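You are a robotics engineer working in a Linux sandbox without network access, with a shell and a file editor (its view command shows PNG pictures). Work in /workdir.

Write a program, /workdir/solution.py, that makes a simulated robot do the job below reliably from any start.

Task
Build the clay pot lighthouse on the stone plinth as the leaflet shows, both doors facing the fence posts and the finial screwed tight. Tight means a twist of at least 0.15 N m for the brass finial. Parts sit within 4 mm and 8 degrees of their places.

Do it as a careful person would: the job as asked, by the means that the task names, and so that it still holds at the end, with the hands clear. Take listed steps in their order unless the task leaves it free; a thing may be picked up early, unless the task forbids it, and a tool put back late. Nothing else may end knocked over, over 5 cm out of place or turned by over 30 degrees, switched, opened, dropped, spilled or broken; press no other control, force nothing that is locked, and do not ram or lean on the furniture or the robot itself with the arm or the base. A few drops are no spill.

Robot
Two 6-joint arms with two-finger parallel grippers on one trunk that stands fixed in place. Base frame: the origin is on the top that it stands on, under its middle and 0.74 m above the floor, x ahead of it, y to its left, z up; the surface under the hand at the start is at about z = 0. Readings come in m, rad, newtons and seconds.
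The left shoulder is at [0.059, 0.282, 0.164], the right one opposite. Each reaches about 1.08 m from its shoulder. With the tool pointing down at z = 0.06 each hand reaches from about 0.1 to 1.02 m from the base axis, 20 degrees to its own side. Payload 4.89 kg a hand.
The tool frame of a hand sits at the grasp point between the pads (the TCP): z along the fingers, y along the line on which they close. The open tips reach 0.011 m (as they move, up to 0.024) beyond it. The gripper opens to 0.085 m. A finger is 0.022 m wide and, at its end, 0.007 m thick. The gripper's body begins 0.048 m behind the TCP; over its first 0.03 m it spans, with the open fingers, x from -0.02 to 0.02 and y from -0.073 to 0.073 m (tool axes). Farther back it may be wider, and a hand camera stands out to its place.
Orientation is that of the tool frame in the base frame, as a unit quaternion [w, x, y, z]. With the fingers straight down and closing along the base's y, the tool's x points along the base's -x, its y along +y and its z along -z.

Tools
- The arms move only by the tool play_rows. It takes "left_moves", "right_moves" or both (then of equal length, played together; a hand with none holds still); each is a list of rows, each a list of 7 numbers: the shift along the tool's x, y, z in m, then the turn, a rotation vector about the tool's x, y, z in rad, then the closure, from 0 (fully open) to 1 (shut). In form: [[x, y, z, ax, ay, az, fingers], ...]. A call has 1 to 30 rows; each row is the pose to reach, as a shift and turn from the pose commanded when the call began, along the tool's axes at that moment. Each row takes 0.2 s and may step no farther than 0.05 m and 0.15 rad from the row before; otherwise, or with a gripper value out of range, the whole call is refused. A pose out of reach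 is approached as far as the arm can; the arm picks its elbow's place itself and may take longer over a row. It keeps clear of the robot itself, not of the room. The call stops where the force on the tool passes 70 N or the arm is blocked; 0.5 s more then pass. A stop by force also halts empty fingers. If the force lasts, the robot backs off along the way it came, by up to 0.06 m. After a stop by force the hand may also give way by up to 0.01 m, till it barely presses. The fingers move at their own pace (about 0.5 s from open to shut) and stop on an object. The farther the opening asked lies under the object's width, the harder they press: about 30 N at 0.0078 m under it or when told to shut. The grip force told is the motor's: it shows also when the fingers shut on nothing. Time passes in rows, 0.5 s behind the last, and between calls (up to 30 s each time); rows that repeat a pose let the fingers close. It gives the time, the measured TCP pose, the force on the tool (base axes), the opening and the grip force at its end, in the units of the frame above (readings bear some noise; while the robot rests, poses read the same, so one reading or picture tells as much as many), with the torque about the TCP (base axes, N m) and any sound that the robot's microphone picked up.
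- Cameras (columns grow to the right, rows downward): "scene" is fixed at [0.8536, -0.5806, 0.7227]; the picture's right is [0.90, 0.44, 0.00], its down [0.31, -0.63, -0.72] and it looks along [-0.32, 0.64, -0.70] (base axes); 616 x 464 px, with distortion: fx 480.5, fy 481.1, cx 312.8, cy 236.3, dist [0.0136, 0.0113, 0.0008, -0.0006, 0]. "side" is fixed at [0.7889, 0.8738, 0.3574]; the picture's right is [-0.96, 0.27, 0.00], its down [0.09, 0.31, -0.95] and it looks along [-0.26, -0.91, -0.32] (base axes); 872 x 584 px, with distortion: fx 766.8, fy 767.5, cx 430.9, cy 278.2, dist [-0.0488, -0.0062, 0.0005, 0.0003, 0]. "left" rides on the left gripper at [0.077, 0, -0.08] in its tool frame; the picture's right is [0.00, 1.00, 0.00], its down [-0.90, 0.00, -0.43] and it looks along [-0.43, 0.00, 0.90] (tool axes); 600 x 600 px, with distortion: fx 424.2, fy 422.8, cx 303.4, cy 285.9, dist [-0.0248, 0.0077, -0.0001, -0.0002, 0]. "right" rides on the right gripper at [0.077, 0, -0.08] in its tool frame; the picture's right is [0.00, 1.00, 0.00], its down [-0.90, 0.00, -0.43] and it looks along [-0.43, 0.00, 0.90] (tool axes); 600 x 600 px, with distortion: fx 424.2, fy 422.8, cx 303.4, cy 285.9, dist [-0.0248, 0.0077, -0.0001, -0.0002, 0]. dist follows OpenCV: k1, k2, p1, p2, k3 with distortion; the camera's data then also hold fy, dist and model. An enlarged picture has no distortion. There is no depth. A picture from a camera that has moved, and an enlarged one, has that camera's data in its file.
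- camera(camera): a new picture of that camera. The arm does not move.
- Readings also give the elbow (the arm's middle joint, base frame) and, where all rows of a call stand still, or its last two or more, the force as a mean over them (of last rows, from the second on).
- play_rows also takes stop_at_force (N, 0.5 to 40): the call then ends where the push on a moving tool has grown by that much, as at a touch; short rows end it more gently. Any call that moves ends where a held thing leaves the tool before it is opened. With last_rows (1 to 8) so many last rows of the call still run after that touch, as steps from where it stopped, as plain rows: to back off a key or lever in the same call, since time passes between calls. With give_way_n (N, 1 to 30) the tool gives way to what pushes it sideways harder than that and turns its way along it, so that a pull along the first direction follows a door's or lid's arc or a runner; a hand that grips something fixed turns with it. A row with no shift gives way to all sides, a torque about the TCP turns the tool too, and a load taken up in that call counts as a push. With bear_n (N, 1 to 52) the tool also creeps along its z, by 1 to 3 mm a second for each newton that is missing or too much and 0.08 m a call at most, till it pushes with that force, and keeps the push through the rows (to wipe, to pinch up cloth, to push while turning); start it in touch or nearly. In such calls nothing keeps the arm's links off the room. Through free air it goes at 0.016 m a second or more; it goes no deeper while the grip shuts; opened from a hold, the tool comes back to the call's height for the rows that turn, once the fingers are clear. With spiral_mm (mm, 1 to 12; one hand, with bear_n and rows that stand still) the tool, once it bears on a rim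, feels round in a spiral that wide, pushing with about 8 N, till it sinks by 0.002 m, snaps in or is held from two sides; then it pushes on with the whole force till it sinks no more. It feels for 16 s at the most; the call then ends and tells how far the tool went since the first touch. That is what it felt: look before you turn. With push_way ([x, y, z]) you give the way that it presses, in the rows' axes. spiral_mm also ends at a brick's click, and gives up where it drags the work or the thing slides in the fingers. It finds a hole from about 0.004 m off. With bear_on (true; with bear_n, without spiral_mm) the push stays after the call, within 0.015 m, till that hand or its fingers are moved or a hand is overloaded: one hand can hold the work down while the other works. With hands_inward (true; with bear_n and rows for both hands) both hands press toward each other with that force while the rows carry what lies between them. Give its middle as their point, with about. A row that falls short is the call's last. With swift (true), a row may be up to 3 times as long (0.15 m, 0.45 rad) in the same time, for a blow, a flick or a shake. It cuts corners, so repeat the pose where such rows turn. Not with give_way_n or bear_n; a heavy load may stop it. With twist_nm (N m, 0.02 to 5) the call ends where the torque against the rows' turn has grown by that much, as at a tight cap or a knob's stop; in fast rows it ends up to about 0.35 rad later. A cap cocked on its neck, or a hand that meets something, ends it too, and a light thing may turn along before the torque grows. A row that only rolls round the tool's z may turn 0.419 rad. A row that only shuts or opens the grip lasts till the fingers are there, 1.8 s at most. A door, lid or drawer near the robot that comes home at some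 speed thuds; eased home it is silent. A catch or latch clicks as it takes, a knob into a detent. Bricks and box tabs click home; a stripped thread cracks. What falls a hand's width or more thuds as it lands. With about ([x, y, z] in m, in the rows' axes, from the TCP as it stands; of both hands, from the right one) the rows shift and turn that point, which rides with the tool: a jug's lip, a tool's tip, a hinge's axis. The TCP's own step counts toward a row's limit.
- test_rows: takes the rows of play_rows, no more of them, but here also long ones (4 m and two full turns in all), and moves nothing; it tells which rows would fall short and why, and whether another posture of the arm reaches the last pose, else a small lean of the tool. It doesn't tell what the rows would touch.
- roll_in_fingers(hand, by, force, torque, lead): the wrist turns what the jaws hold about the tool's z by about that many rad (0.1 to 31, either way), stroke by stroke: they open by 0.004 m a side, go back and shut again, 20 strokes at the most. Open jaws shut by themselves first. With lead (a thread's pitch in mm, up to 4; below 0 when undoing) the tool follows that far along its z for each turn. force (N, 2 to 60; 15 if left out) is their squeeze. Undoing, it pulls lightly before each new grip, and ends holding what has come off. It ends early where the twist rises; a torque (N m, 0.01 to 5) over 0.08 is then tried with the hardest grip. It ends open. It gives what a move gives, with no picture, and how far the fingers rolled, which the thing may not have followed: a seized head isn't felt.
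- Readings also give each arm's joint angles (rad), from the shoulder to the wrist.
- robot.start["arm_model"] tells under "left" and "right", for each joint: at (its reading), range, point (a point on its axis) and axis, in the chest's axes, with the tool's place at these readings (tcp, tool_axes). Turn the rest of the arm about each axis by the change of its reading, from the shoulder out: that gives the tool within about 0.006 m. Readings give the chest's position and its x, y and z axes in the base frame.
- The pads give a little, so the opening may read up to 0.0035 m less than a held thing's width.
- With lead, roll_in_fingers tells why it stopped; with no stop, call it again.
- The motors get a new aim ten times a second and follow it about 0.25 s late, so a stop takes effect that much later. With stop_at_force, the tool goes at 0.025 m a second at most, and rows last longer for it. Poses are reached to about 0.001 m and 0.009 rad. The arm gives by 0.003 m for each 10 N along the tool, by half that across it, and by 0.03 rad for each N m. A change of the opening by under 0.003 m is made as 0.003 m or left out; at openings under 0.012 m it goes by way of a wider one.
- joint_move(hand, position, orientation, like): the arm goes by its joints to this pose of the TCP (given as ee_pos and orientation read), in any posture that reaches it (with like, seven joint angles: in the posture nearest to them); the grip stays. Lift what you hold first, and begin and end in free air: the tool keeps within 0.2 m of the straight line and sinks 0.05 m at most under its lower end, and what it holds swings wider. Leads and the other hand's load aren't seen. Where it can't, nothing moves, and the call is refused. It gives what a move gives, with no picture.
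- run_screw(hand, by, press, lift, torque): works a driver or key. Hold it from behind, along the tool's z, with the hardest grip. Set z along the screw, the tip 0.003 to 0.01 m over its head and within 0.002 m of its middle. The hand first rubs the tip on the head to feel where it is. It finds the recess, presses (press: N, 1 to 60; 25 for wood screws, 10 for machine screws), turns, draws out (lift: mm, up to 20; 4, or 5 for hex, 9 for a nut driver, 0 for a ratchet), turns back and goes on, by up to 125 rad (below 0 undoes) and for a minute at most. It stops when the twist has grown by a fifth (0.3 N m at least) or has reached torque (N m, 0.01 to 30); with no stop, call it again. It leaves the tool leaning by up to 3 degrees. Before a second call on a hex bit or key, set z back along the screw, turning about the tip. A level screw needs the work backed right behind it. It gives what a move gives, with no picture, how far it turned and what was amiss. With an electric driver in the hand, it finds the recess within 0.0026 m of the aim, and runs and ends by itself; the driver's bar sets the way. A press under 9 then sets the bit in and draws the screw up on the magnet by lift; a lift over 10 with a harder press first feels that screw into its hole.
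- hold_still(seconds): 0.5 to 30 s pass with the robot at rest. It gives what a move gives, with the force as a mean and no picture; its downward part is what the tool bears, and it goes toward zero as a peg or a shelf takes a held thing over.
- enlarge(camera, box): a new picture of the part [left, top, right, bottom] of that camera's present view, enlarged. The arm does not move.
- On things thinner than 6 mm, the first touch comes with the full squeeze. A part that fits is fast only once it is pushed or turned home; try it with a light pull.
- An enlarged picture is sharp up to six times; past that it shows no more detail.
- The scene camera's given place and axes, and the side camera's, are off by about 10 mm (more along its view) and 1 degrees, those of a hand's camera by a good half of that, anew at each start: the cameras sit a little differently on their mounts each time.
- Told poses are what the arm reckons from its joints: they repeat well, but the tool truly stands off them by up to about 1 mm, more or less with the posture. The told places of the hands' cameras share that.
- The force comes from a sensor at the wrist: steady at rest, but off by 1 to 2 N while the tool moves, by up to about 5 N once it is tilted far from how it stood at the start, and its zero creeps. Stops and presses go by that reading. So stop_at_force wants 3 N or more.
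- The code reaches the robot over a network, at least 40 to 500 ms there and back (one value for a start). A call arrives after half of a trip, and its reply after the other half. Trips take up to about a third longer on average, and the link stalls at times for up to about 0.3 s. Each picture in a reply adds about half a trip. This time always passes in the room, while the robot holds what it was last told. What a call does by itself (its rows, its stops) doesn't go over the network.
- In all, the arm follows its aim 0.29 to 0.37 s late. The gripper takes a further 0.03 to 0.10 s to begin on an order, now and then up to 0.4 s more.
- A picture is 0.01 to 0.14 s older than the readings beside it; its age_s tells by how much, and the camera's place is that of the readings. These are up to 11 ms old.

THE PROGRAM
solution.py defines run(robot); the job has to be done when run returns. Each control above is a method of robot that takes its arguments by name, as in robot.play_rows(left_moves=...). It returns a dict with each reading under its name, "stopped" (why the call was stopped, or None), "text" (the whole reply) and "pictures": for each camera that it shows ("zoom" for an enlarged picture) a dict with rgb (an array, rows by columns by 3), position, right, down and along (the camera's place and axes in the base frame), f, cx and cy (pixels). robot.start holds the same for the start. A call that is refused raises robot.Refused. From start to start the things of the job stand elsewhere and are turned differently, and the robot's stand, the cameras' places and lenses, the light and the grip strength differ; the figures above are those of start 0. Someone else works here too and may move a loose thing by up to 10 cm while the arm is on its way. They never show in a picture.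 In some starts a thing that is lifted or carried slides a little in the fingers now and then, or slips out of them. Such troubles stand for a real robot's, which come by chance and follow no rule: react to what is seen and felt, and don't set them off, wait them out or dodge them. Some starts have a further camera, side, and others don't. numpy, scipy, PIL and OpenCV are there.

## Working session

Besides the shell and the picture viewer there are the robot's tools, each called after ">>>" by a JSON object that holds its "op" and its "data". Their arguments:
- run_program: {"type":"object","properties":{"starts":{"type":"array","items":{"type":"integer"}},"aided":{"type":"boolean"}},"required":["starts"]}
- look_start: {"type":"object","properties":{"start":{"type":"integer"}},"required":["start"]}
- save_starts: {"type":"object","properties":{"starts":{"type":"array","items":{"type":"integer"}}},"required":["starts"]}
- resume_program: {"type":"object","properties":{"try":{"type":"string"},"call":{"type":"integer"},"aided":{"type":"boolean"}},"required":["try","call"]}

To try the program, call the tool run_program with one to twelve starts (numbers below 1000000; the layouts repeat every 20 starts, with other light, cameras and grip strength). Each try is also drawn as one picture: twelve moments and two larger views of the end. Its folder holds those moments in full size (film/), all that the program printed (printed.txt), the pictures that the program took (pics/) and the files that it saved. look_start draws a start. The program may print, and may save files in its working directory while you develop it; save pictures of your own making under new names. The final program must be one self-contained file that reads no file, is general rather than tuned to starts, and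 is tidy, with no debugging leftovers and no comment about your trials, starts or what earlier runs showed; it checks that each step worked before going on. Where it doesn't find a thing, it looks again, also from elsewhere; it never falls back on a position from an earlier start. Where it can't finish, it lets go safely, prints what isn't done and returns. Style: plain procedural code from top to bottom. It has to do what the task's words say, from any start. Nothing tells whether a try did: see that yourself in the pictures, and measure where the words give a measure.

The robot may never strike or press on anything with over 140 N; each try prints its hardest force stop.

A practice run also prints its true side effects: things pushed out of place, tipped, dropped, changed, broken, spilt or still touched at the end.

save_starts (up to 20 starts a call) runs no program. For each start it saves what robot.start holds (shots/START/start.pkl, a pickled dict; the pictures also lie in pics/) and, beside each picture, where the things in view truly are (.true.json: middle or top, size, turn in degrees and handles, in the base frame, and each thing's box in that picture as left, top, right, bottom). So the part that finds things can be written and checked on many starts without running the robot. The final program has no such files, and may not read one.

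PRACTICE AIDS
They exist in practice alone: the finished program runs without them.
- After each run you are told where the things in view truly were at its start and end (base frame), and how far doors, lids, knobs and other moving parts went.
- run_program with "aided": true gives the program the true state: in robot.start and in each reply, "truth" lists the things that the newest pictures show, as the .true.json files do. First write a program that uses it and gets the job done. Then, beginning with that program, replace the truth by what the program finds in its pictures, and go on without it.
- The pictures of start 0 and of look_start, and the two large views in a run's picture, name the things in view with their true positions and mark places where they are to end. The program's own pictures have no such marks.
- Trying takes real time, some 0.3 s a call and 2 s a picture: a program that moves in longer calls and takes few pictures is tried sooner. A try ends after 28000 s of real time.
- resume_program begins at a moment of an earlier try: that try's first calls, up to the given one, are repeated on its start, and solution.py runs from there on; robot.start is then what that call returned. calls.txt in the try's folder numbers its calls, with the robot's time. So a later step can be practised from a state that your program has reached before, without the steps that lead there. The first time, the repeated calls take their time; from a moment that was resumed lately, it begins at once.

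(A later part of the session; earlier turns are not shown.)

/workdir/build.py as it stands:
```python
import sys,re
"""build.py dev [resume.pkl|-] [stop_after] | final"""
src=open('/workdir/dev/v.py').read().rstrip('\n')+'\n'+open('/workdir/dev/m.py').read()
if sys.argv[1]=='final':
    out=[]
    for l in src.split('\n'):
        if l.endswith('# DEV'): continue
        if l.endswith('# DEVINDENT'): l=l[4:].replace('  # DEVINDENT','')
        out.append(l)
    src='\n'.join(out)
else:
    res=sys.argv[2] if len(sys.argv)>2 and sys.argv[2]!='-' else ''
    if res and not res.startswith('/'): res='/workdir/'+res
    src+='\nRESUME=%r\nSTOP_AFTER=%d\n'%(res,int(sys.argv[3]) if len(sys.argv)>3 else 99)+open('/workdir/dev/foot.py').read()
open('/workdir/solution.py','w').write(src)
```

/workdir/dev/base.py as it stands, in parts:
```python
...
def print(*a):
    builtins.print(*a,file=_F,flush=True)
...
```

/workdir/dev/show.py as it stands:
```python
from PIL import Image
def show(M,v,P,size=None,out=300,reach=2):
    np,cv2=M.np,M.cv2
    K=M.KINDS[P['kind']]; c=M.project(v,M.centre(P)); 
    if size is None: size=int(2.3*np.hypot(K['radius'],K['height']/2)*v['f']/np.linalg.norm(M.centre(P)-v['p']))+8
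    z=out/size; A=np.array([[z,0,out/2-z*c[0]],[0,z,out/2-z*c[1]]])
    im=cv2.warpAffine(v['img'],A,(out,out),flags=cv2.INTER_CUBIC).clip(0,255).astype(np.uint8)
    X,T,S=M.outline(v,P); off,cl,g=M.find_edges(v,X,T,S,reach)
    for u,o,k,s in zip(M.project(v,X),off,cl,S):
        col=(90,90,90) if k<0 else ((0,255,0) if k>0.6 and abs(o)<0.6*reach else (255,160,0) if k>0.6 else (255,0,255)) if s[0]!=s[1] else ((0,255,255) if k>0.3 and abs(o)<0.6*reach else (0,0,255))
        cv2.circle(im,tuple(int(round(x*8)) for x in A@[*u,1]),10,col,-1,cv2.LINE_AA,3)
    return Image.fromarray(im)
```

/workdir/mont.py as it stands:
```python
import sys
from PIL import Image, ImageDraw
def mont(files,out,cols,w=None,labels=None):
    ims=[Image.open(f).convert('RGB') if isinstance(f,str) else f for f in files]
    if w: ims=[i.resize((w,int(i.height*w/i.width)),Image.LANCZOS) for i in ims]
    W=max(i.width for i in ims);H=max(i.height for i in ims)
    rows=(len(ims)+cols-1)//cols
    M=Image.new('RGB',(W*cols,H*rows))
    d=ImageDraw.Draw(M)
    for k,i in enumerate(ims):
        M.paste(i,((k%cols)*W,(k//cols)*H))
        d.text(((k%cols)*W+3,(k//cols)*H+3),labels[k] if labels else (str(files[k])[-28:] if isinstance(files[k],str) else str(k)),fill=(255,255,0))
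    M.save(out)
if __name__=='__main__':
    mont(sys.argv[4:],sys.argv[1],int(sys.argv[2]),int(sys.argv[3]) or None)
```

```bash
cd /workdir; sed -n 561,1134p dev/m.py
```

```text
    STATE["idle"] = {hand: joints_for(hand, *pose(hand)) for hand in HANDS}
    park("left")
    wide, plinths = {}, {hand: dict(score=0.0) for hand in HANDS}
    for shift, least, hand in ((*round_, hand) for round_ in zip(SURVEY_SHIFTS, (0.85, 0.8, 0.55)) for hand in HANDS):
        wide[hand] = overview(hand, shift)
        STATE["wood"][hand] = wood_colour(wide[hand])
        plinths[hand] = measure_plinth(hand, wide[hand])
        if all(plinth["score"] > least for plinth in plinths.values()) and plinth_shift(*plinths.values()) < 0.008:
            break
    else:
        raise Trouble("the plinth wasn't found")
    views = wide["right"] + wide["left"]
    for view in views:
        mask_robot(view)
    map_bench(views, plinths["right"])
    STATE.update(plinth=plinths, furniture=furniture_points())
    log("leaflet", STATE["leaflet"]["p"] * 1000, np.degrees(rotvec(STATE["leaflet"]["R"])), STATE["leaflet"]["score"])  # DEV
    take_stock(views)
    search_bench()


# ---------------------------------------------------------------- planning

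# Grips: the hand's tilt from the part's axis (degrees), the height at which the fingers' middle
# line meets that axis and how far the tips go past it (mm), and how little the grip is liked.
GRIPS = {
    "spacer": [(0, 26, 12, 0), (20, 26, 12, 0.2), (-20, 26, 12, 0.4), (40, 24, 12, 0.2), (60, 23, 12, 0.2),
               (65, 27, 10, 0.5), (60, 20, 3, 2), (70, 20, 4, 2)],
    "bead": [(0, 24, 12, 0), (20, 24, 10, 0.5), (-20, 24, 10, 0.7), (60, 18, 6, 3), (70, 18, 7, 3)],
    **dict.fromkeys(("saucer", "lantern roof", "cottage roof"), [
        (0, 14, 12, 0), (20, 25.1, 20.6, 1.5), (-20, 25.1, 20.6, 1.5), (35, 18.8, 12.8, 2.5), (-35, 18.8, 12.8, 2.5)]),
    "finial": [(0, 14, 11, 0), (25, 17, 10, 2), (-25, 17, 10, 2), (60, 14, 4, 3), (70, 14, 5, 3)],
    "post": [(0, 37, 12, 0), (20, 37, 10, 0.5), (-20, 37, 10, 0.7), (40, 39, 9, 1), (60, 33, 0, 2), (70, 33, 2, 2),
             (50, 28, -1, 3), (-50, 28, -1, 3)],
    **{kind: [(tilt, 1000 * KINDS[kind]["height"] - below, 12, dislike) for tilt, below, dislike in
              ((0, 10, 0), (20, 10, 0.2), (-20, 10, 0.4), (40, 12, 0.2), (60, 14, 0.2), (68, 14, 0.4))]
       for kind in KINDS if "pot" in kind}}
SPARE, APPROACH, LIFT = 0.014, 0.04, 0.05
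LYING = 0.9
NO_PLAN = dict(cost=np.inf)


def make_grip(kind, tilt, hold, past, dislike):
    """The TCP in the part's frame before any roll, and the width that the pads meet."""
    R = hand_axes(0.0, np.radians(tilt))
    tips = (hold * UP + past * R[:, 2]) / 1000
    pad = tips + grid(-0.011, 0.012, -0.036, 0.001, 0.002, 0).reshape(-1, 3) @ R[:, [0, 2, 1]].T
    skin = surface(kind, 0.001)
    skin = skin[cKDTree(pad[:, ::2]).query(skin[:, ::2], distance_upper_bound=0.0015)[0] < 1]
    width = 2 * skin[:, 1].max()
    return dict(p=tips - tip_reach(width) * R[:, 2], R=R, width=width, tilt=tilt, dislike=dislike)


@functools.cache
def grips(kind):
    return [make_grip(kind, *grip) for grip in GRIPS[kind]]


def grip_pose(part, grip, roll):
    R = part["R"] @ turn(np.multiply.outer(roll, UP))
    return part["p"] + R @ grip["p"], R @ grip["R"]


def standoff(p, R):
    return p - 0.06 * R[..., 2] + 0.05 * UP, R


def cheapest(plans):
    return min([NO_PLAN, *plans], key=lambda plan: plan["cost"])


def access(hand, part, grip, scene):
    """For each roll, how crowded it is to have the hand on a part there: coming or going open,
    and raising or lowering it shut."""
    p, R = grip_pose(part, grip, ROLLS)
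    back = p - APPROACH * R[..., 2]
    loose = np.concatenate([np.linspace(p, back, 4), np.linspace(back, standoff(p, R)[0], 3)[1:]])
    q = joints_for(hand, np.concatenate([loose[::-1], np.linspace(p, p + part.get("clear", LIFT) * UP, 5)]), R[None])
    room = np.minimum(leeway(hand, q[:6], grip["width"] + SPARE, scene).min(0),
                      leeway(hand, q[6:], grip["width"], scene).min(0))
    smooth = abs(np.diff(q, axis=0)).max((0, 2)) < 0.7
    return np.where(smooth, crowding(room), np.inf) + grip["dislike"] / 2 + crossing(hand, p) / 2


def plan_move(part, goal):
    """The best hand, grip and roll to take a part to a goal. The goal's yaw counts if it has a door."""
    scene, best = obstacles(part), NO_PLAN
    swing = abs(np.angle(np.exp(1j * (ROLLS[:, None] - ROLLS + yaw_of(part["R"] @ goal["R"].T)))))
    for hand in HANDS:
        for grip in grips(part["kind"]):
            if goal.get("screw") and grip["tilt"]:
                continue
            extra = 0.3 * (hand != STATE["busy"]) + STATE["failed"].count((hand, grip["tilt"]))
            there = access(hand, goal, grip, scene) + extra
            if there.min() < best["cost"]:
                cost = access(hand, part, grip, scene)[:, None] + there + 0.1 * swing
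                if goal.get("door"):
                    cost[~np.eye(len(ROLLS), dtype=bool)] = np.inf
                take, put = np.unravel_index(cost.argmin(), cost.shape)
                if cost.min() < best["cost"]:
                    best = dict(cost=cost.min(), hand=hand, grip=grip, roll=ROLLS[take], part=part,
                                goal=goal, yaw=ROLLS[put] - ROLLS[take])
    return best


def free_spots(part, count):
    """Roomy places on the bare bench, well apart from each other."""
    radius = KINDS[part["kind"]]["radius"]
    points = STATE["bench"] * [1, 1, 0]
    bare = cv2.morphologyEx(STATE["bare"].astype(np.uint8), cv2.MORPH_CLOSE, np.ones((3, 3)))
    fine = cv2.distanceTransform(bare, cv2.DIST_L2, 3) * 0.003 > radius + 0.012
    points = points[::4, ::4][fine[::4, ::4]]
    for slab in STATE["boards"] + [dict(STATE["plinth"]["right"], half=PLINTH_HALF)]:
        points = points[(abs((points - slab["p"]) @ slab["R"])[:, :2] - slab["half"]).max(1) > radius + 0.015]
    points = points[(points[:, 0] > 0.28) & (points[:, 0] < 0.65)]
    room = obstacles(part).query(points + 0.02 * UP)[0]
    merit = np.minimum(room, 0.12) - 0.08 * np.linalg.norm(points - part["p"], axis=1)
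    chosen = []
    for k in np.argsort(-merit):
        if len(chosen) < count and room[k] > radius + 0.02 and all(
                np.linalg.norm(points[k] - other) > 0.07 for other in chosen):
            chosen.append(points[k])
    return [dict(kind=part["kind"], p=point, R=np.eye(3), flat=True) for point in chosen]


def without(part, planner, *arguments):
    """What a planner finds once a part has been taken away."""
    everything = STATE["loose"]
    STATE["loose"] = [other for other in everything if other is not part]
    plan = planner(*arguments)
    STATE["loose"] = everything
    return plan


def plan_stopover(part, goal):
    """A move to a free place from which the goal is easier to reach."""
    best = NO_PLAN
    for spot in free_spots(part, 6):
        onward = without(part, plan_move, spot, dict(goal, door=False))
        if onward["cost"] + 2 < best["cost"]:
            first = plan_move(part, dict(spot, R=goal["R"] @ turn_z(-onward["yaw"]), door=part["door"]))
            best = cheapest([best, dict(first, cost=first["cost"] + onward["cost"] + 2)])
    return best


def plan_step(parts, goal):
    """The best first move for any of these parts toward the goal."""
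    plan = cheapest(plan_move(part, goal) for part in parts if part["door"] or not goal["door"])
    return plan if plan["cost"] < 8 else cheapest([plan] + [plan_stopover(part, goal) for part in parts])


def plan_clearing(parts, goal):
    """A move that takes another part out of the way."""
    def distance(other):
        return min(np.hypot(*(other["p"] - thing["p"])[:2]) for thing in parts + [goal])

    others = [other for other in STATE["loose"] if other["kind"] != goal["kind"] and distance(other) < 0.15]
    moves = []
    for other in sorted(others, key=distance)[:4]:
        move = cheapest(plan_move(other, spot) for spot in free_spots(other, 5))
        moves.append(dict(move, cost=move["cost"] + min(without(other, plan_step, parts, goal)["cost"],
                                                        100 + 1000 * distance(other))))
    return cheapest(moves)


def choose_move(goal):
    """Plans the next move for a step, looking closer at parts where the plan depends on it."""
    while True:
        parts = [part for part in STATE["loose"] if part["kind"] == goal["kind"]]
        if not parts:
            raise Trouble(f"no {goal['kind']} was found")
        known = [part for part in parts if part["flat"] or part.get("examined")]
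        if goal["door"] and known and not known[0]["door"] and lean(known[0]) < LYING:
            learn_door(known[0], [])
        plan = plan_step(known, goal)
        if plan["cost"] > 8 and len(known) < len(parts):
            examine(next(part for part in parts if not any(part is other for other in known)))
            continue
        for part in parts:
            if plan["cost"] > 8 and part["kind"] in REVERSIBLE and lean(part) > LYING:
                part.update(flipped(part))
                reverse = plan_step([part], goal)
                if reverse["cost"] < plan["cost"]:
                    plan = reverse
                else:
                    part.update(flipped(part))
        if plan["cost"] > 30:
            plan = cheapest([plan, plan_clearing(parts, goal)])
        if plan["cost"] == np.inf:
            raise Trouble(f"there is no room to take the {goal['kind']}")
        return plan


# ---------------------------------------------------------------- taking and setting down

RINGS = [radius * turn_z(2 * np.pi * k / count + 100 * radius)[:, 0]
         for radius, count in ((0, 1), (0.0015, 5), (0.003, 10)) for k in range(count)]
PITCH, TORQUE, LEAST_TORQUE = 1.25, 0.25, 0.17


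def squared(R):
    """A held part's axes in the tool's frame, once the pads have turned it parallel to them."""
    return turn(np.cross(R[:, 2], unit(R[:, 2] * [1, 0, 1]))) @ R


def take(plan):
    """Goes to a part, looking three times on the way in, grips it and lifts it clear."""
    hand, part, grip, roll = (plan[key] for key in ("hand", "part", "grip", "roll"))
    STATE["opening"][hand] = OPEN
    go(hand, *standoff(*grip_pose(part, grip, roll)))
    views = [snap(hand)]
    confirm(part, views)
    STATE["opening"][hand] = grip["width"] + SPARE
    for short, step in ((APPROACH, 0.02), (0, 0.005), (0, 0.002)):
        p, R = grip_pose(part, grip, roll)
        guard = {} if short else dict(stop_at_force=5)
        if not slide(hand, p - short * R[:, 2], R, step, **guard) and np.linalg.norm(pose(hand)[0] - p) > 0.0025:
            forget(part)
            raise Trouble(f"the fingers met something by the {part['kind']}")
        if len(views) < 3:
            views.append(snap(hand))
            confirm(part, views)
    bearing, seen = find_door(views, part) if part["door"] else (0, False)
    log("door", np.degrees(bearing), seen) if part["door"] else None  # DEV
    set_fingers(hand, 0)
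    forget(part)
    width = float(reading(hand, "width"))
    log("gripped", "%.1f %.1f" % (width * 1000, grip["width"] * 1000))  # DEV
    if abs(width - grip["width"]) > 0.006:
        raise Trouble(f"the fingers missed the {part['kind']}")
    p, R = pose(hand)
    axes = squared(R.T @ part["R"] @ turn_z(bearing * seen))
    STATE["held"] = dict(posed(part["kind"], (centre(part) - p) @ R * [1, 0, 1], axes), width=width, door=part["door"],
                         goals=[plan["goal"]], yaw=plan["yaw"], misses=0, on_rod=part.get("clear") == 0)
    STATE["clear"] = p[2] + part.get("clear", LIFT)
    rise(hand, part.get("clear", LIFT), 0.005 if "clear" in part else 0.015, touching=True)


def measure_held(view):
    """Measures how the part sits between the pads; gives False where it can't be made out."""
    view = dict(view, screens=[])
    p, R = view["tool"]
    guess, in_tool = held_part(), np.kron(np.eye(2), R.T)
    tight, loose = (np.diag(1 / np.array(give)) @ in_tool for give in (
        (0.008, 0.012, 0.008, 0.0007, 0.002, 0.0005), (0.03, 0.2, 0.03, 0.006, 0.002, 0.006)))
    part = fit_part([view], guess, tight, (0.002, 0.0015, 0.001, 0.001), trust=0.75)
    slid = best_scored(fit_part([view], dict(guess, p=guess["p"] - drop * UP), loose,
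                                (0.006, 0.004, 0.003, 0.002, 0.001, 0.001), trust=0.75) for drop in (0, 0.005, 0.011))
    for name, fit in (("tight", part), ("loose", slid)):  # DEV
        log("held", name, (centre(fit) - centre(guess)) @ R * 1000, np.degrees(rotvec(fit["R"] @ guess["R"].T) @ R), "%.2f" % fit["score"], "y %.2f" % ((centre(fit) - p) @ R[:, 1] * 1000))  # DEV
    if slid["score"] > max(part["score"] + 0.1, 0.55):
        part = slid
    if part["score"] > 0.45:
        STATE["held"].update(posed(part["kind"], (centre(part) - p) @ R * [1, 0, 1], squared(R.T @ part["R"])))
    return part["score"] > 0.2


def located(hand, goal, yaw=0.0):
    """A goal where this hand finds it now, turned by a yaw."""
    if "place" in goal:
        plinth = STATE["plinth"][hand]
        goal = dict(goal, p=plinth["p"] + plinth["R"] @ goal["place"], R=plinth["R"])
    return dict(goal, R=goal["R"] @ turn_z(yaw))


def holding_pose(goal, height, shift=0):
    """The TCP's pose that has the held part this high over its goal."""
    R = goal["R"] @ STATE["held"]["R"].T
    return goal["p"] + height * UP + shift - R @ STATE["held"]["p"], R


def height_over(goal):
    return held_part()["p"][2] - goal["p"][2]


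def choose_goal(hand):
    """The best of the held part's goals and its yaw there, for the way that it is held."""
    held, scene, choices = STATE["held"], obstacles(), []
    grip = dict(p=0.002 * UP - held["p"] @ held["R"], R=held["R"].T, width=held["width"], dislike=0)
    for goal in held["goals"]:
        yaws = (0 if goal.get("door") else held["yaw"]) + ROLLS
        cost = access(hand, located(hand, goal, yaws[0]), grip, scene) + 0.3 * np.minimum(ROLLS, 2 * np.pi - ROLLS)
        best = 0 if goal.get("door") else cost.argmin()
        choices.append(dict(cost=cost[best], goal=goal, yaw=yaws[best]))
    choice = cheapest(choices)
    if choice["cost"] == np.inf:
        raise Trouble(f"there is no room to set the {held['kind']} down")
    return choice["goal"], choice["yaw"]


def hover(hand):
    """Carries the held part to over its goal, and measures both anew from there."""
    plinth_has_moved()
    for _ in range(3):
        goal, yaw = choose_goal(hand)
        go(hand, *holding_pose(located(hand, goal, yaw), goal.get("clear", LIFT)))
        STATE["clear"] = pose(hand)[0][2]
        view = snap(hand)
        if not measure_held(view) and "place" in goal:
            raise Trouble(f"the {goal['kind']} has shifted in the fingers")
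        if not plinth_has_moved():
            break
    if "place" in goal:
        track_plinth(view)
    goal = located(hand, goal, yaw)
    slide(hand, *holding_pose(goal, goal.get("clear", LIFT)))
    return goal


def sink(hand, depth, step, force):
    """Lowers the hand till it touches, first easing off whatever pushes it sideways."""
    p, R = STATE["aim"][hand]
    push = (reading(hand, "contact_force") - STATE["free"]) * [1, 1, 0]
    if np.linalg.norm(push) > 1.2:
        slide(hand, p + unit(push) * min(0.0002 + np.linalg.norm(push) / 4500, 0.0015), R, touching=True)
    return rise(hand, -depth, step, touching=True, stop_at_force=force)


def bring_to_entry(hand, goal, shift=0):
    slide(hand, *holding_pose(goal, goal["entry"] + 0.003, shift), 0.005, stop_at_force=5)
    if height_over(goal) > goal["entry"] + 0.006:
        raise Trouble(f"the {goal['kind']} met something over its place")
    STATE["free"] = reading(hand, "contact_force")


def thread_on(hand, goal):
    """Feels for the hole in widening rings till the part sinks."""
    for shift in RINGS:
        bring_to_entry(hand, goal, shift)
        for _ in range(2):
            sink(hand, height_over(goal) - goal["entry"] + 0.0055, 0.001, 4)
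            log("thread", shift * 1000, (held_part()["p"] - goal["p"] - goal["entry"] * UP) * 1000, reading(hand, "contact_force") - STATE["free"])  # DEV
            if height_over(goal) < goal["entry"] - 0.004:
                return
        rise(hand, goal["entry"] + 0.003 - height_over(goal))
    raise Trouble(f"the {goal['kind']} doesn't go on")


def seat(hand, goal):
    """Takes the part straight down till it rests."""
    touches = 0
    for _ in range(14):
        height = height_over(goal)
        log("seat", (held_part()["p"] - goal["p"]) * 1000, reading(hand, "contact_force") - STATE["free"])  # DEV
        if height < 0.007:
            sink(hand, height + 0.004, 0.0008, 5)
            touches += 1
            log("seated", (held_part()["p"] - goal["p"]) * 1000, reading(hand, "contact_force") - STATE["free"])  # DEV
            if height_over(goal) < 0.0025 or touches > 2 or "place" not in goal:
                return
        elif not sink(hand, min(height - 0.005, 0.04), 0.004, 12 if "place" in goal else 5):
            if "place" not in goal and height_over(goal) < 0.025:
                return
    raise Trouble(f"the {goal['kind']} sticks")


def meet_thread(hand, goal):
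    """Sets the finial lightly on the rod's tip."""
    bring_to_entry(hand, goal)
    for _ in range(2):
        touched = not sink(hand, height_over(goal) - goal["entry"] + 0.005, 0.0008, 4)
        log("thread", touched, (held_part()["p"] - goal["p"] - goal["entry"] * UP) * 1000, reading(hand, "contact_force") - STATE["free"])  # DEV
    if not touched and height_over(goal) < goal["entry"] - 0.0045:
        raise Trouble("the finial doesn't meet the rod")


def screw_tight(hand, goal):
    """Turns the finial down the rod's thread till the wrist feels the torque, with the finial low.

    Where the pads slip on the seated finial, less torque is asked for, but still enough."""
    low, torque, STATE["held"] = holding_pose(goal, 0)[0][2], TORQUE, None
    STATE["opening"][hand] = 2 * KINDS["finial"]["radius"] + SPARE
    for by in (20, 13, 8, 6, 6, 6, 6, 6):
        stopped = call("roll_in_fingers", hand=hand, by=by, lead=PITCH, torque=torque)["stopped"]
        height = pose(hand)[0][2] - low
        log("screw", stopped, STATE["reply"].get("fingers rolled"), "%.1f" % (height * 1000), torque)  # DEV
        if "torque asked" in str(stopped) and height < 0.004:
            print(f"The finial took a twist of {torque:.2f} N m.")
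            return
        if stopped and height >= 0.004:
            call("roll_in_fingers", hand=hand, by=-3, lead=-PITCH)
        elif height < -0.0005:
            torque = max(torque - 0.04, LEAST_TORQUE)
            set_fingers(hand, STATE["opening"][hand])
            rise(hand, 0.0005 - height)
    raise Trouble("the finial doesn't get tight")


def let_go(hand):
    """Opens the fingers a little and backs off."""
    width = STATE["held"]["width"] + SPARE if STATE["held"] else STATE["opening"][hand] or OPEN
    STATE["held"] = None
    set_fingers(hand, min(width, OPEN))
    p, R = pose(hand)
    slide(hand, p - APPROACH * R[:, 2], R, 0.012)
    STATE["opening"][hand] = OPEN
    slide(hand, *standoff(p, R))


def set_down(hand):
    """Brings the held part to its goal and lets go of it there; gives that goal."""
    held = STATE["held"]
    goal = located(hand, held["goals"][0], held["yaw"]) if held["on_rod"] else hover(hand)
    STATE.update(free=reading(hand, "contact_force"), last=goal["p"])
    checkpoint("hover")  # DEV
    if "place" in goal and not held["on_rod"]:
        (meet_thread if goal["screw"] else thread_on)(hand, goal)
        if plinth_has_moved():
            raise Trouble(f"the {goal['kind']} has missed the plinth")
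    (screw_tight if goal.get("screw") else seat)(hand, goal)
    let_go(hand)
    return dict(goal, door=held["door"])


# ---------------------------------------------------------------- the job


def leaflet_steps():
    """Each part's seat in the plinth's frame, the height over it at which its hole meets the
    rod, the dowel or the deck, and the height at which it is clear of them."""
    steps = []
    for peg, tip, kinds in ((ROD, KINDS["rod"]["height"], ORDER[:9]), (DOWEL, KINDS["dowel"]["height"], ORDER[9:11])):
        top = DECK
        for kind in kinds:
            profile = KINDS[kind]["profile"]
            ceiling = profile[0, 1]
            foot = max(top - ceiling, DECK)
            steps.append(dict(kind=kind, place=peg + foot * UP, entry=tip - foot - ceiling, clear=tip - foot + 0.02))
            top = foot + (profile[-2, 1] if kind == "saucer" else KINDS[kind]["height"])
    for hole in HOLES:
        steps.append(dict(kind="post", place=hole - HOLE_DEPTH * UP, entry=HOLE_DEPTH, clear=HOLE_DEPTH + 0.03,
                          sunk=HOLE_DEPTH + 0.001))
    return [dict(step, number=number, door=step["kind"] in DOORS, screw=step["kind"] == "finial")
            for number, step in enumerate(steps)]


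def seen_at_seat(step, view, raised=0.0):
    """The step's part as a view shows it at its seat, or None."""
    seat_ = located(view["hand"], step)
    seat_["p"] = seat_["p"] + raised * UP
    part = fit_part([view], seat_, ties(0.02, 0.0015, 0.001), (0.003, 0.002, 0.0012), trust=0.7)
    log("placed", step["kind"], (centre(part) - centre(seat_)) * 1000, "lean %.1f score %.2f" % (np.degrees(lean(part)), part["score"]))  # DEV
    if part["score"] > 0.5 and np.linalg.norm(centre(part) - centre(seat_)) < 0.0035 and lean(part) < 0.1:
        return part
    return None


def accept(step, view, tight):
    """Counts a step as done if a view shows its part seated, with the door to the fence and the
    finial tight. A seated part that fails in these counts as loose again. Gives False for an empty seat."""
    track_plinth(view)
    part = seen_at_seat(step, view)
    if step["screw"] and not tight:
        part = part or seen_at_seat(step, view, 0.005)
    if part is None:
        return False
    part["flat"], done = True, True
    if step["screw"] and not tight:
        part["clear"], done = 0, False
    elif step["door"]:
        STATE["loose"].append(part)
        learn_door(part, [view])
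        forget(part)
        error = np.degrees(yaw_of(part["R"] @ STATE["plinth"]["right"]["R"].T))
        log("door error %.1f" % error)  # DEV
        done = abs(error) < 5
    STATE["built" if done else "loose"].append(part)
    return True


def look_for_seated(step, tight=False):
    """Looks at a step's seat from two sides, and accepts what stands there."""
    seat_ = located("right", step)
    return any(accept(step, look_at(centre(seat_), seat_["R"] @ [1, side, 2]), tight) for side in (-0.7, 0.7))


def advance(step):
    """One move toward a step: a part goes to its seat, or to a free place on the way there."""
    if not STATE["held"]:
        plinth_has_moved()
        plan = choose_move(located("right", step))
        log("plan", plan["part"]["kind"], "cost %.1f" % plan["cost"], plan["hand"], "tilt", plan["grip"]["tilt"], "roll %.0f yaw %.0f" % (np.degrees(plan["roll"]), np.degrees(plan["yaw"])), plan["part"]["p"] * 1000, plan["goal"]["p"] * 1000)  # DEV
        STATE["trying"] = (plan["hand"], plan["grip"]["tilt"])
        take(plan)
    hand = STATE["busy"]
    part = set_down(hand)
    if "place" not in part:
        STATE["loose"].append(part)
        confirm(part, [snap(hand)])
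        return
    plinth_has_moved()
    if not accept(step, snap(hand), tight=True) and not look_for_seated(step, tight=True):
        raise Trouble(f"the {step['kind']} isn't on its seat")


def recover(step):
    """Gets clear after a trouble. A part still held is tried once more and then put aside;
    a part that was lost is looked for."""
    hand, held = STATE["busy"], STATE["held"]
    STATE["failed"].append(STATE["trying"])
    if held:
        rise(hand, max(STATE["clear"] - pose(hand)[0][2], 0), 0.005, touching=True)
        held["misses"] += 1
        if held["misses"] > 1:
            held["goals"] = free_spots(held_part(), 8)
        return
    if STATE["opening"][hand] < OPEN:
        STATE["opening"][hand] = max(STATE["opening"][hand], reading(hand, "width") + SPARE)
        let_go(hand)
    plinth_has_moved()
    near_seat = np.hypot(*(STATE["last"] - located("right", step)["p"])[:2]) < 0.05
    if step["kind"] in missing_kinds() and near_seat:
        look_for_seated(step)
    if missing_kinds():
        search_near(STATE["last"])


def undone():
    done = [part["number"] for part in STATE["built"]]
    return [step for step in leaflet_steps() if step["number"] not in done]


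def build():
    """Works through the leaflet, with a limited number of moves for each part."""
    while undone():
        step, troubled = undone()[0], False
        STATE["failed"] = []
        for _ in range(16):
            checkpoint("step")  # DEV
            try:
                recover(step) if troubled else advance(step)
                troubled = False
            except Trouble as trouble:
                print("Trouble:", trouble)
                log("TROUBLE", trouble)  # DEV
                troubled = True
            if STATE["built"] and STATE["built"][-1]["number"] == step["number"]:
                break
        else:
            raise Trouble(f"the {step['kind']} couldn't be brought to its place")


def withdraw():
    """Puts down what is still held and takes the hand out of the way."""
    hand = STATE["busy"]
    if STATE["held"]:
        try:
            rise(hand, max(STATE["clear"] - pose(hand)[0][2], 0), 0.005, touching=True)
            STATE["held"]["goals"] = free_spots(held_part(), 12)
            STATE["loose"].append(set_down(hand))
        except Trouble:
            rise(hand, -pose(hand)[0][2], 0.005, stop_at_force=5)
    if STATE["opening"][hand] < OPEN:
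        let_go(hand)
    park(hand)


def run(robot):
    unknown_bench = dict(p=np.array([0.5, 0.04, 0]), R=np.eye(3), half=np.array([0.28, 0.22]), top=0.235)
    STATE.update(robot=robot, reply=robot.start, mount={hand: np.zeros(6) for hand in HANDS}, wood={}, plinth={},
                 watched={}, opening=dict.fromkeys(HANDS, OPEN), busy=None, held=None, trying=None, loose=[],
                 built=[], last=unknown_bench["p"], boards=[unknown_bench], furniture=-UP[None])
    STATE["aim"] = {hand: pose(hand) for hand in HANDS}
    try:
        if not resumed():  # DEV
            survey()  # DEVINDENT
        build()
    except Trouble as trouble:
        print("Stopped:", trouble)
    try:
        withdraw()
    except Trouble as trouble:
        print("The hand isn't clear:", trouble)
    print("Not done: " + ", ".join(step["kind"] for step in undone()) if undone() else "The lighthouse is built.")
```

```bash
cd /workdir; cat dev/foot.py dev/lv.py; cat /tmp/g.py; ls runs | tail -40; df -h /workdir | tail -1
```

```text
import pickle, os, time, traceback
np.set_printoptions(precision=1, suppress=True, linewidth=200)
DEV = dict(n=0, views=0)
def log(*a):
    with open("trace.txt", "a") as f:
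        print("%4d %6.1f" % (DEV["n"], STATE["reply"]["time"]), *a, file=f)
def trace(name, arguments, reply):
    DEV["n"] += 1
    if name == "camera": return
    h = "left" if "left_moves" in arguments or arguments.get("hand") == "left" else "right"
    rows = arguments.get(h + "_moves", [])
    with open("moves.txt", "a") as f:
        print(DEV["n"], reply.get("time"), name, h, len(rows), reading(h, "ee_pos") * 1000, "F", reply[h + "_contact_force"], "T", reply[h + "_wrist_torque"], "w", reply[h + "_width"], reply[h + "_grasp_force"], reply[h + "_joint angles"], str(reply["stopped"])[:150], file=f)
    if reply["stopped"] and "as much as was asked" not in reply["stopped"]: log("STOP", reply["stopped"])
def keep(view):
    os.makedirs("views", exist_ok=True)
    v = dict(view); img = v.pop("img"); v.pop("free")
    v["png"] = cv2.imencode(".png", np.round(img).astype(np.uint8))[1]
    v["held"] = STATE["held"]; v["mount"] = dict(STATE["mount"]); v["wood"] = dict(STATE["wood"])
    pickle.dump(v, open("views/%04d.pkl" % DEV["n"], "wb"))
def checkpoint(tag):
    os.makedirs("states", exist_ok=True)
    pickle.dump({k: v for k, v in STATE.items() if k != "robot"}, open("states/%04d_%s.pkl" % (DEV["n"], tag), "wb"))
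    if tag == "step" and len(STATE["built"]) >= STOP_AFTER: raise SystemExit
def resumed():
    if not RESUME: return False
    reply = STATE["reply"]
    STATE.update(pickle.load(open(RESUME, "rb")))
    if "left_ee_pos" in reply: STATE["reply"] = reply
    DEV["n"] = int(os.path.basename(RESUME)[:4])
    return True
_run = run
def run(robot):
    try:
        _run(robot)
    except SystemExit:
        pass
    except Exception:
        print(traceback.format_exc()[-1500:])
    checkpoint("end")
import sys,pickle,glob,os; sys.path.insert(0,'/workdir'); sys.path.insert(0,'/workdir/dev')
import solution as M
from solution import *
from show import show
from mont import mont
from PIL import Image
def rundir(r): return r if '/' in r else '/workdir/runs/'+r
def state(r,n=None):
    fs=sorted(glob.glob(rundir(r)+'/states/*.pkl'))
    f=[f for f in fs if n is None or int(os.path.basename(f)[:4])<=n]
    S=pickle.load(open((f or fs[:1])[-1],'rb')); STATE.clear(); STATE.update(S); return S
def view(r,n):
    v=pickle.load(open(rundir(r)+'/views/%04d.pkl'%n,'rb'))
    v['img']=cv2.imdecode(v.pop('png'),1).astype(np.float32); v.setdefault('screens',[]); v.setdefault('robot',np.c_[carried(*v['tool'],finger_balls(v.get('width',0)))]); mask_robot(v); v['n']=n; return v
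def numbers(r): return [int(os.path.basename(f)[:4]) for f in sorted(glob.glob(rundir(r)+'/views/*.pkl'))]
def img(v): return Image.fromarray(v['img'].astype(np.uint8))
M.log=lambda *a:print(*a)
from dev.lv import *
import re
for r in sorted(glob.glob('runs/01[789]_*')):
    r=r[5:]; S=state(r); rows=[]
    for l in open('runs/%s/moves.txt'%r):
        w=l.split(); 
        if w[2]!='play_rows': continue
        q=np.delete(np.array(eval(re.findall(r'\[[^\]]*\]',l)[3])),2); hand=w[3]
        p,R,arm=arm_shape(hand,q)
        local = (arm[0] - STATE["leaflet"]["p"]) @ STATE["leaflet"]["R"] @ SHEET
        beyond = local - np.clip(local, [0, -LEAFLET_HALF, 0], [0, LEAFLET_HALF, LEAFLET_LENGTH])
        g=np.linalg.norm(beyond,axis=-1)-arm[1]; k=g.argmin()
        rows.append((g.min()*1000,int(w[0]),hand,q[:2],k,beyond[k]*1000,'blocked' in l))
    rows.sort(key=lambda x:x[0])
    print(r,STATE['leaflet']['p'][:2]*1000,'%.0f'%np.degrees(yaw_of(STATE['leaflet']['R'])),'%.2f'%STATE['leaflet']['score'],'min gap %.0f'%rows[0][0],rows[0][1:3],rows[0][3].round(2).tolist(),rows[0][5])
    if r.endswith('59'):
        for x in rows[:12]: print('    %.0f'%x[0],x[1:3],x[3].round(2).tolist(),x[4:])
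010_start10
010_start2
010_start7
011_start0
012_start0
013_start0
014_start0
015_start1
015_start10
015_start19
015_start3
015_start4
015_start6
015_start7
015_start8
016_start10
017_start10
017_start3
017_start4
017_start7
018_start22
018_start25
018_start26
018_start28
018_start29
018_start31
018_start32
018_start39
019_start20
019_start21
019_start33
019_start34
019_start35
019_start36
019_start37
019_start38
019_start44
019_start47
019_start48
019_start59
/dev/vda        252G  9.7G   72G  12% /
```

```bash
cd /workdir; cat runs/019_start59/trace.txt | tail -60 | cut -c1-200; ls runs/019_start59; cat runs/019_start59/printed.txt | tail -20
```

```text
 419  968.1 watch [0.2 1.1 0. ] 0.15 0.92
 419  968.1 plan post cost 2.8 left tilt 40 roll 15 yaw 0 [267.6 350.9   0.1] [513.8  76.2  10. ]
 422  978.3 confirm post [ 0.7 -0.1  0. ] lean 0.0 score 0.93
 424  980.6 confirm post [-0.2 -0.1  0.1] lean 0.0 score 0.92
 426  983.8 confirm post [0.1 0.1 0.2] lean 0.0 score 0.95
 428  987.2 gripped 13.7 14.0
 430  989.0 watch [0.1 1.2 0. ] 0.22 0.93
 433  996.2 held tight [ 0.2 -0.1 -0.1] [-0.  0. -0.] 0.69 y -0.07
 433  996.2 held loose [ 0.8 -0.  -0.6] [-0.1  0.3 -0.1] 0.69 y -0.04
 434  996.2 watch [0.1 1.1 0. ] 0.15 0.93
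 434  996.2 track [0.8 1.2 0. ] -0.09 0.93
 437 1003.7 thread [0. 0. 0.] [-0.2 -0.1 -5.5] [ 0.1  0.1 -0.1]
 438 1003.7 watch [-0.6 -0.2  0. ] 0.22 0.81
 438 1003.7 seat [-0.2 -0.1  6.5] [ 0.1  0.1 -0.1]
 439 1007.6 seated [ 0.1 -0.2  0.2] [-0.3  0.1  0.6]
 443 1012.6 watch [-0.6 -0.1  0. ] 0.27 0.81
 444 1012.6 track [-0.2 -0.5  0. ] -0.00 0.88
 444 1012.6 placed post [ 0.1 -0.3 -0.1] lean 0.5 score 0.73
 445 1012.6 watch [-0.4  0.3  0. ] 0.26 0.85
 451 1030.3 confirm post [ 0.2 -0.6 -0.7] lean 88.9 score 0.71
 451 1030.3 ends -0.19
 451 1030.3 plan post cost 24.8 left tilt -50 roll 180 yaw 90 [654.2 237.    7.3] [520.8 126.4  10. ]
 452 1041.3 STOP stopped in row 12 (left hand): the arm was blocked (upper arm on something outside); the commanded pose is now the measured one
 452 1041.3 TROUBLE the arm was stopped on its way
 453 1041.3 watch [-0.4  0.2  0. ] 0.26 0.83
 454 1041.3 watch [-0.5  0.1  0. ] 0.27 0.83
 454 1041.3 plan post cost 25.8 left tilt -50 roll 180 yaw 90 [654.2 237.    7.3] [520.8 126.4  10. ]
 455 1050.9 STOP stopped in row 4 (left hand): the arm was blocked (upper arm on something outside); the commanded pose is now the measured one
 455 1050.9 TROUBLE the arm was stopped on its way
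 456 1050.9 watch [-0.4  0.2  0. ] 0.25 0.83
 457 1050.9 watch [-0.4  0.1  0. ] 0.28 0.83
 457 1050.9 plan post cost 26.8 left tilt -50 roll 180 yaw 90 [654.2 237.    7.3] [520.8 126.4  10. ]
 458 1060.6 STOP stopped in row 4 (left hand): the arm was blocked (upper arm on something outside); the commanded pose is now the measured one
 458 1060.6 TROUBLE the arm was stopped on its way
 459 1060.6 watch [-0.5  0.2  0. ] 0.28 0.82
 460 1060.6 watch [-0.5  0.2  0. ] 0.25 0.81
 460 1060.6 plan post cost 27.8 left tilt -50 roll 180 yaw 90 [654.2 237.    7.3] [520.8 126.4  10. ]
 461 1070.2 STOP stopped in row 3 (left hand): the arm was blocked (upper arm on something outside); the commanded pose is now the measured one
 461 1070.2 TROUBLE the arm was stopped on its way
 462 1070.2 watch [-0.5  0.3  0. ] 0.25 0.83
 463 1070.2 watch [-0.4  0.2  0. ] 0.27 0.82
 463 1070.2 plan post cost 28.8 left tilt -50 roll 180 yaw 90 [654.2 237.    7.3] [520.8 126.4  10. ]
 464 1079.7 STOP stopped in row 3 (left hand): the arm was blocked (upper arm on something outside); the commanded pose is now the measured one
 464 1079.7 TROUBLE the arm was stopped on its way
 465 1079.7 watch [-0.5  0.3  0. ] 0.27 0.82
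 466 1079.7 watch [-0.5  0.2  0. ] 0.26 0.82
 466 1079.7 plan post cost 29.8 left tilt -50 roll 180 yaw 90 [654.2 237.    7.3] [520.8 126.4  10. ]
 467 1089.6 STOP stopped in row 2 (left hand): the arm was blocked (upper arm on something outside); the commanded pose is now the measured one
 467 1089.6 TROUBLE the arm was stopped on its way
 468 1089.6 watch [-0.4  0.3  0. ] 0.27 0.83
 469 1089.6 watch [-0.4  0.2  0. ] 0.26 0.84
 469 1089.6 plan post cost 30.8 left tilt -50 roll 180 yaw 90 [654.2 237.    7.3] [520.8 126.4  10. ]
 470 1099.5 STOP stopped in row 2 (left hand): the arm was blocked (upper arm on something outside); the commanded pose is now the measured one
 470 1099.5 TROUBLE the arm was stopped on its way
 471 1099.5 watch [-0.5  0.3  0. ] 0.25 0.83
 472 1099.5 watch [-0.5  0.3  0. ] 0.26 0.83
 472 1099.5 plan post cost 31.8 left tilt -50 roll 180 yaw 90 [654.2 237.    7.3] [520.8 126.4  10. ]
 473 1109.7 STOP stopped in row 2 (left hand): the arm was blocked (upper arm on something outside); the commanded pose is now the measured one
 473 1109.7 TROUBLE the arm was stopped on its way
 474 1109.7 watch [-0.5  0.2  0. ] 0.28 0.82
calls.txt
film
film.png
moves.txt
pics
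printed.txt
solution.py
states
trace.txt
views
The finial took a twist of 0.25 N m.
Trouble: the arm was stopped on its way
Trouble: the arm was stopped on its way
Trouble: the arm was stopped on its way
Trouble: the arm was stopped on its way
Trouble: the arm was stopped on its way
Trouble: the arm was stopped on its way
Trouble: the arm was stopped on its way
Trouble: the arm was stopped on its way
Stopped: the post couldn't be brought to its place
Not done: post
```

View /workdir/runs/019_start59/film.png

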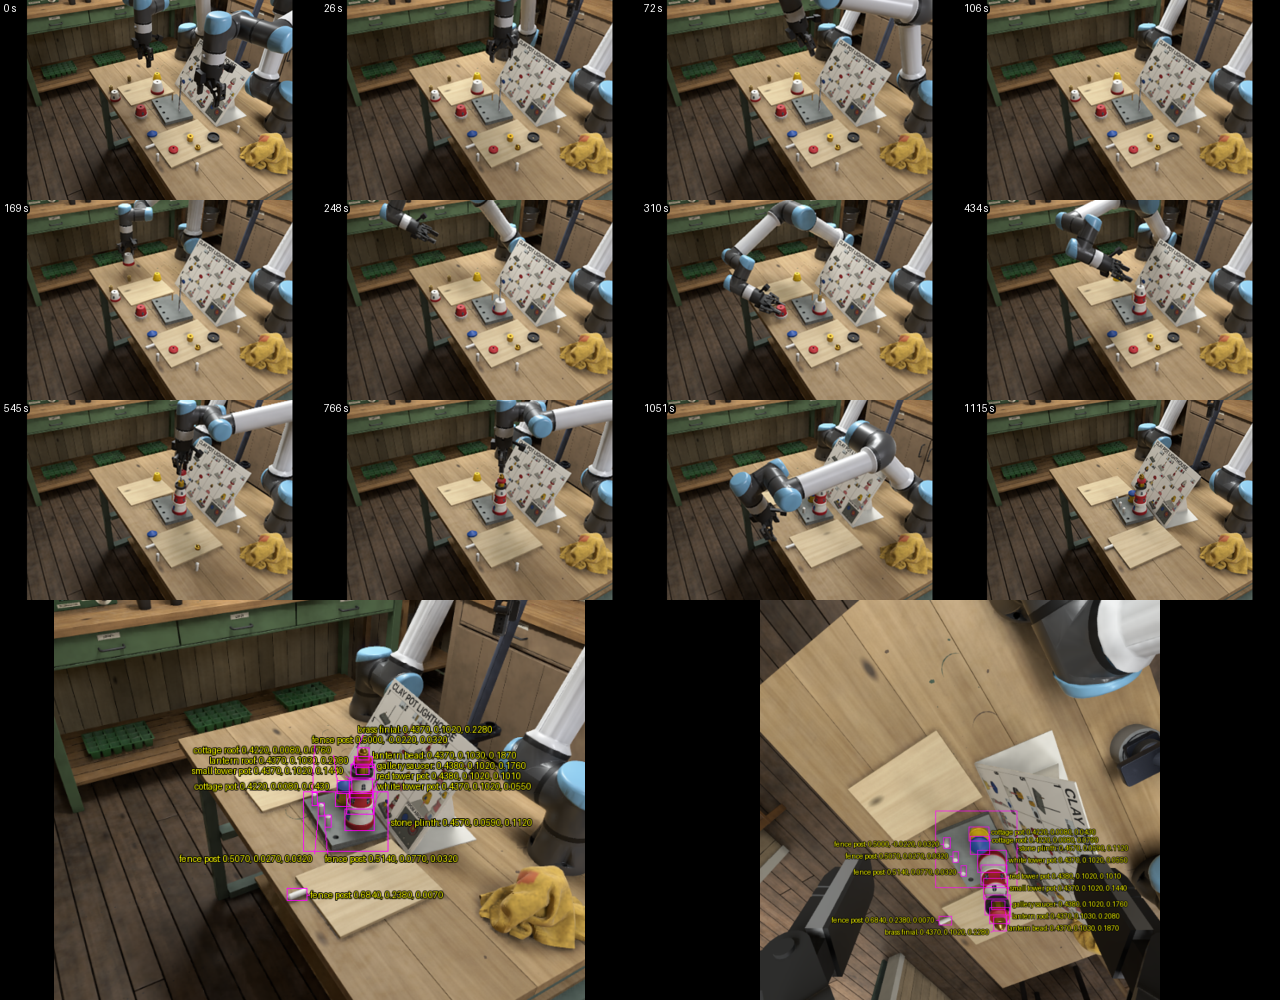

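```bash
cd /workdir; python3 build.py dev; PYTHONPATH=. python3 /tmp/g.py 2>&1 | cut -c1-200; grep -n blocked runs/019_start59/moves.txt | cut -c1-220; grep -l blocked runs/*/moves.txt
```

```text
Traceback (most recent call last):
  File "/tmp/g.py", line 1, in <module>
    from dev.lv import *
  File "/workdir/dev/lv.py", line 2, in <module>
    import solution as M
  File "/workdir/solution.py", line 4, in <module>
    import cv2
ModuleNotFoundError: No module named 'cv2'
279:452 1041.3 play_rows left 20 [735.4 236.8 131.8] F [-0.9, 0.7, -0.7] T [-0.09, -0.12, 0.03] w 0.0851 0.2 [0.068, 0.757, 0.0, 1.018, 1.422, 1.559, -0.7] stopped in row 12 (left hand): the arm was blocked (upper arm on
280:455 1050.9 play_rows left 8 [739.5 235.5 134. ] F [-0.5, -0.2, -0.8] T [0.02, -0.08, -0.05] w 0.0851 0.1 [0.07, 0.812, 0.0, 0.915, 1.316, 1.559, -0.545] stopped in row 4 (left hand): the arm was blocked (upper arm on
281:458 1060.6 play_rows left 7 [741.7 234.1 135.8] F [-0.8, 0.4, -0.7] T [-0.04, -0.1, -0.01] w 0.0851 0.1 [0.07, 0.864, 0.0, 0.819, 1.216, 1.555, -0.41] stopped in row 4 (left hand): the arm was blocked (upper arm on s
282:461 1070.2 play_rows left 6 [741.9 233.7 137.2] F [-1.2, 0.6, -1.0] T [-0.07, -0.15, 0.03] w 0.0851 0.0 [0.07, 0.904, 0.0, 0.744, 1.136, 1.552, -0.314] stopped in row 3 (left hand): the arm was blocked (upper arm on 
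283:464 1079.7 play_rows left 5 [742.1 233.5 139.9] F [-1.1, -0.5, -0.7] T [0.05, -0.12, -0.06] w 0.0851 0.1 [0.07, 0.92, 0.0, 0.709, 1.1, 1.552, -0.269] stopped in row 3 (left hand): the arm was blocked (upper arm on so
284:467 1089.6 play_rows left 5 [741.5 232.3 146.7] F [-1.2, 0.0, -0.9] T [0.0, -0.12, -0.01] w 0.0851 0.1 [0.07, 0.92, 0.0, 0.693, 1.08, 1.548, -0.25] stopped in row 2 (left hand): the arm was blocked (upper arm on some
285:470 1099.5 play_rows left 4 [740.9 231.8 149.4] F [-1.7, -0.3, -1.0] T [0.02, -0.19, -0.04] w 0.0851 0.0 [0.072, 0.916, 0.002, 0.689, 1.075, 1.55, -0.239] stopped in row 2 (left hand): the arm was blocked (upper arm 
286:473 1109.7 play_rows left 4 [740.8 231.4 152. ] F [-1.6, 0.0, -0.9] T [-0.01, -0.17, -0.01] w 0.0851 0.1 [0.072, 0.92, 0.002, 0.679, 1.065, 1.55, -0.227] stopped in row 2 (left hand): the arm was blocked (upper arm o
runs/019_start59/moves.txt
```

```bash
cd /workdir; for r in 019_start47:479 017_start7:454 017_start10:447 019_start35:370; do d=${r%:*}; n=${r#*:}; echo == $d; awk -v n=$n '$1>n-32 && $1<n+8' runs/$d/trace.txt | grep -E "plan|TROUBLE|ends" | cut -c1-160; awk -v n=$n '$1>n-4 && $1<n+4' runs/$d/moves.txt | cut -c1-190; done
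```

```text
== 019_start47
 452  995.1 plan post cost 10.3 left tilt 40 roll 45 yaw 0 [548.9 575.2   0. ] [510.9 119.6  10. ]
 478 1054.0 plan post cost 19.4 left tilt -50 roll 180 yaw 90 [588.6 450.2   8. ] [504.4 169.4  10. ]
479 1068.2 play_rows left 20 [593.4 534.8 334.8] F [0.9, 0.4, 0.5] T [0.0, 0.07, -0.12] w 0.0851 0.1 [-0.696, 0.271, 0.0, 1.318, 1.045, 1.051, 0.688] None
480 1070.6 play_rows left 7 [591.8 535.1 119.9] F [0.5, 0.7, 0.4] T [-0.05, 0.01, -0.07] w 0.0851 0.1 [-0.7, 0.405, 0.0, 1.71, 1.574, 1.049, 0.693] None
482 1072.9 play_rows left 4 [589.8 520.5  56.1] F [0.8, 0.2, 0.6] T [0.03, 0.06, -0.1] w 0.0281 0.0 [-0.677, 0.468, 0.0, 1.81, 1.777, 1.056, 0.737] None
== 017_start7
 444  985.2 plan post cost 75.8 left tilt 60 roll 0 yaw 90 [588.  449.8  11.2] [506.1 171.4  10. ]
452 1011.1 play_rows left 1 [590.  494.5  28.5] F [-1.0, 0.1, 1.4] T [0.04, -0.12, 0.14] w 0.0276 0.0 [-0.585, 0.44, 0.0, 1.92, 2.042, 1.161, -2.255] None
453 1012.5 play_rows left 1 [590.  494.6  28.8] F [-1.1, 0.0, 0.3] T [-0.01, -0.14, 0.14] w 0.0137 26.6 [-0.588, 0.44, 0.0, 1.918, 2.037, 1.154, -2.262] None
454 1014.3 play_rows left 4 [589.6 494.4  78.3] F [-1.4, -1.2, 0.9] T [0.15, -0.18, 0.15] w 0.0137 26.9 [-0.588, 0.358, 0.0, 1.878, 1.913, 1.154, -2.262] None
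456 1020.0 play_rows left 20 [573.8 353.6 307.2] F [-1.1, 0.3, 0.9] T [0.02, -0.09, 0.19] w 0.0137 27.2 [-0.457, 0.01, 0.0, 1.749, 1.47, 0.888, -0.735] None
457 1025.0 play_rows left 20 [501.8 191.4 204.9] F [-1.6, -0.3, 1.9] T [0.24, -0.05, 0.33] w 0.0137 26.7 [-0.279, -0.04, 0.0, 2.267, 1.988, 0.538, 1.292] None
== 017_start10
 441  941.3 plan post cost 11.4 left tilt 40 roll 255 yaw 90 [564.9 473.3   0. ] [448.4 165.3  10. ]
445 961.0 play_rows left 4 [555.6 438.6  81.3] F [0.5, -1.6, 1.7] T [0.04, 0.14, 0.15] w 0.0283 0.0 [-0.007, 0.319, 0.0, 2.218, 2.761, 2.236, -1.922] None
447 964.2 play_rows left 8 [562.7 463.7  50.3] F [0.8, -1.1, 1.4] T [0.0, 0.15, 0.16] w 0.0283 0.1 [-0.061, 0.41, 0.0, 2.227, 2.896, 2.225, -1.976] None
449 966.1 play_rows left 1 [562.7 463.6  50.5] F [0.9, -1.2, 1.3] T [0.03, 0.17, 0.19] w 0.0283 0.0 [-0.059, 0.41, 0.0, 2.227, 2.896, 2.225, -1.976] None
450 967.5 play_rows left 1 [562.7 463.3  51.7] F [0.6, -1.5, 1.0] T [0.09, 0.12, 0.16] w 0.0139 38.9 [-0.059, 0.407, 0.0, 2.227, 2.892, 2.225, -1.976] None
== 019_start35
 363  680.9 plan cottage roof cost 10.5 left tilt -35 roll 105 yaw -15 [476.6 560.6   0. ] [425.3  42.7  64. ]
368 704.1 play_rows left 4 [483.9 531.7  58.8] F [0.7, 0.3, 1.0] T [-0.12, 0.06, 0.09] w 0.0624 0.1 [-0.246, 0.26, 0.0, 2.25, 2.499, 2.182, 1.59] None
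370 706.6 play_rows left 8 [478.2 554.5  26.6] F [0.5, -0.1, 0.5] T [-0.04, 0.04, 0.04] w 0.0624 0.2 [-0.3, 0.342, 0.0, 2.29, 2.658, 2.182, 1.525] None
372 707.8 play_rows left 1 [478.2 554.5  26.6] F [0.6, -0.3, 0.3] T [-0.01, 0.05, 0.05] w 0.0624 0.0 [-0.3, 0.342, 0.0, 2.29, 2.658, 2.182, 1.525] None
373 709.6 play_rows left 1 [478.8 553.9  27. ] F [0.1, -0.6, 0.9] T [0.01, 0.0, 0.03] w 0.048 35.3 [-0.297, 0.344, 0.0, 2.286, 2.651, 2.185, 1.529] None
```

```bash
cd /workdir; ls runs/017_start7/film; python3 - <<'E'
from PIL import Image, ImageChops
import glob, numpy as np
ims=[]
for r in ('017_start7','017_start10','019_start59'):
    fs=sorted(glob.glob('runs/%s/film/*'%r))
    fs=[f for f in fs if 'end' not in f]
    a,b=Image.open(fs[3]).convert('RGB'),Image.open(fs[11]).convert('RGB')
    d=Image.fromarray(np.clip(abs(np.array(a).astype(int)-np.array(b))*3,0,255).astype(np.uint8))
    ims+=[b,d]
    print(a.size,fs[3],fs[11])
w,h=ims[0].size
o=Image.new('RGB',(2*w,3*h))
for i,m in enumerate(ims): o.paste(m,((i%2)*w,(i//2)*h))
o.save('/tmp/a.png')
E
```

```text
00_0s.png
01_40s.png
02_67s.png
03_119s.png
04_171s.png
05_244s.png
06_302s.png
07_422s.png
08_583s.png
09_831s.png
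10_949s.png
11_1067s.png
(640, 400) runs/017_start7/film/03_119s.png runs/017_start7/film/11_1067s.png
(640, 400) runs/017_start10/film/03_113s.png runs/017_start10/film/11_1000s.png
(640, 400) runs/019_start59/film/03_106s.png runs/019_start59/film/11_1115s.png
```

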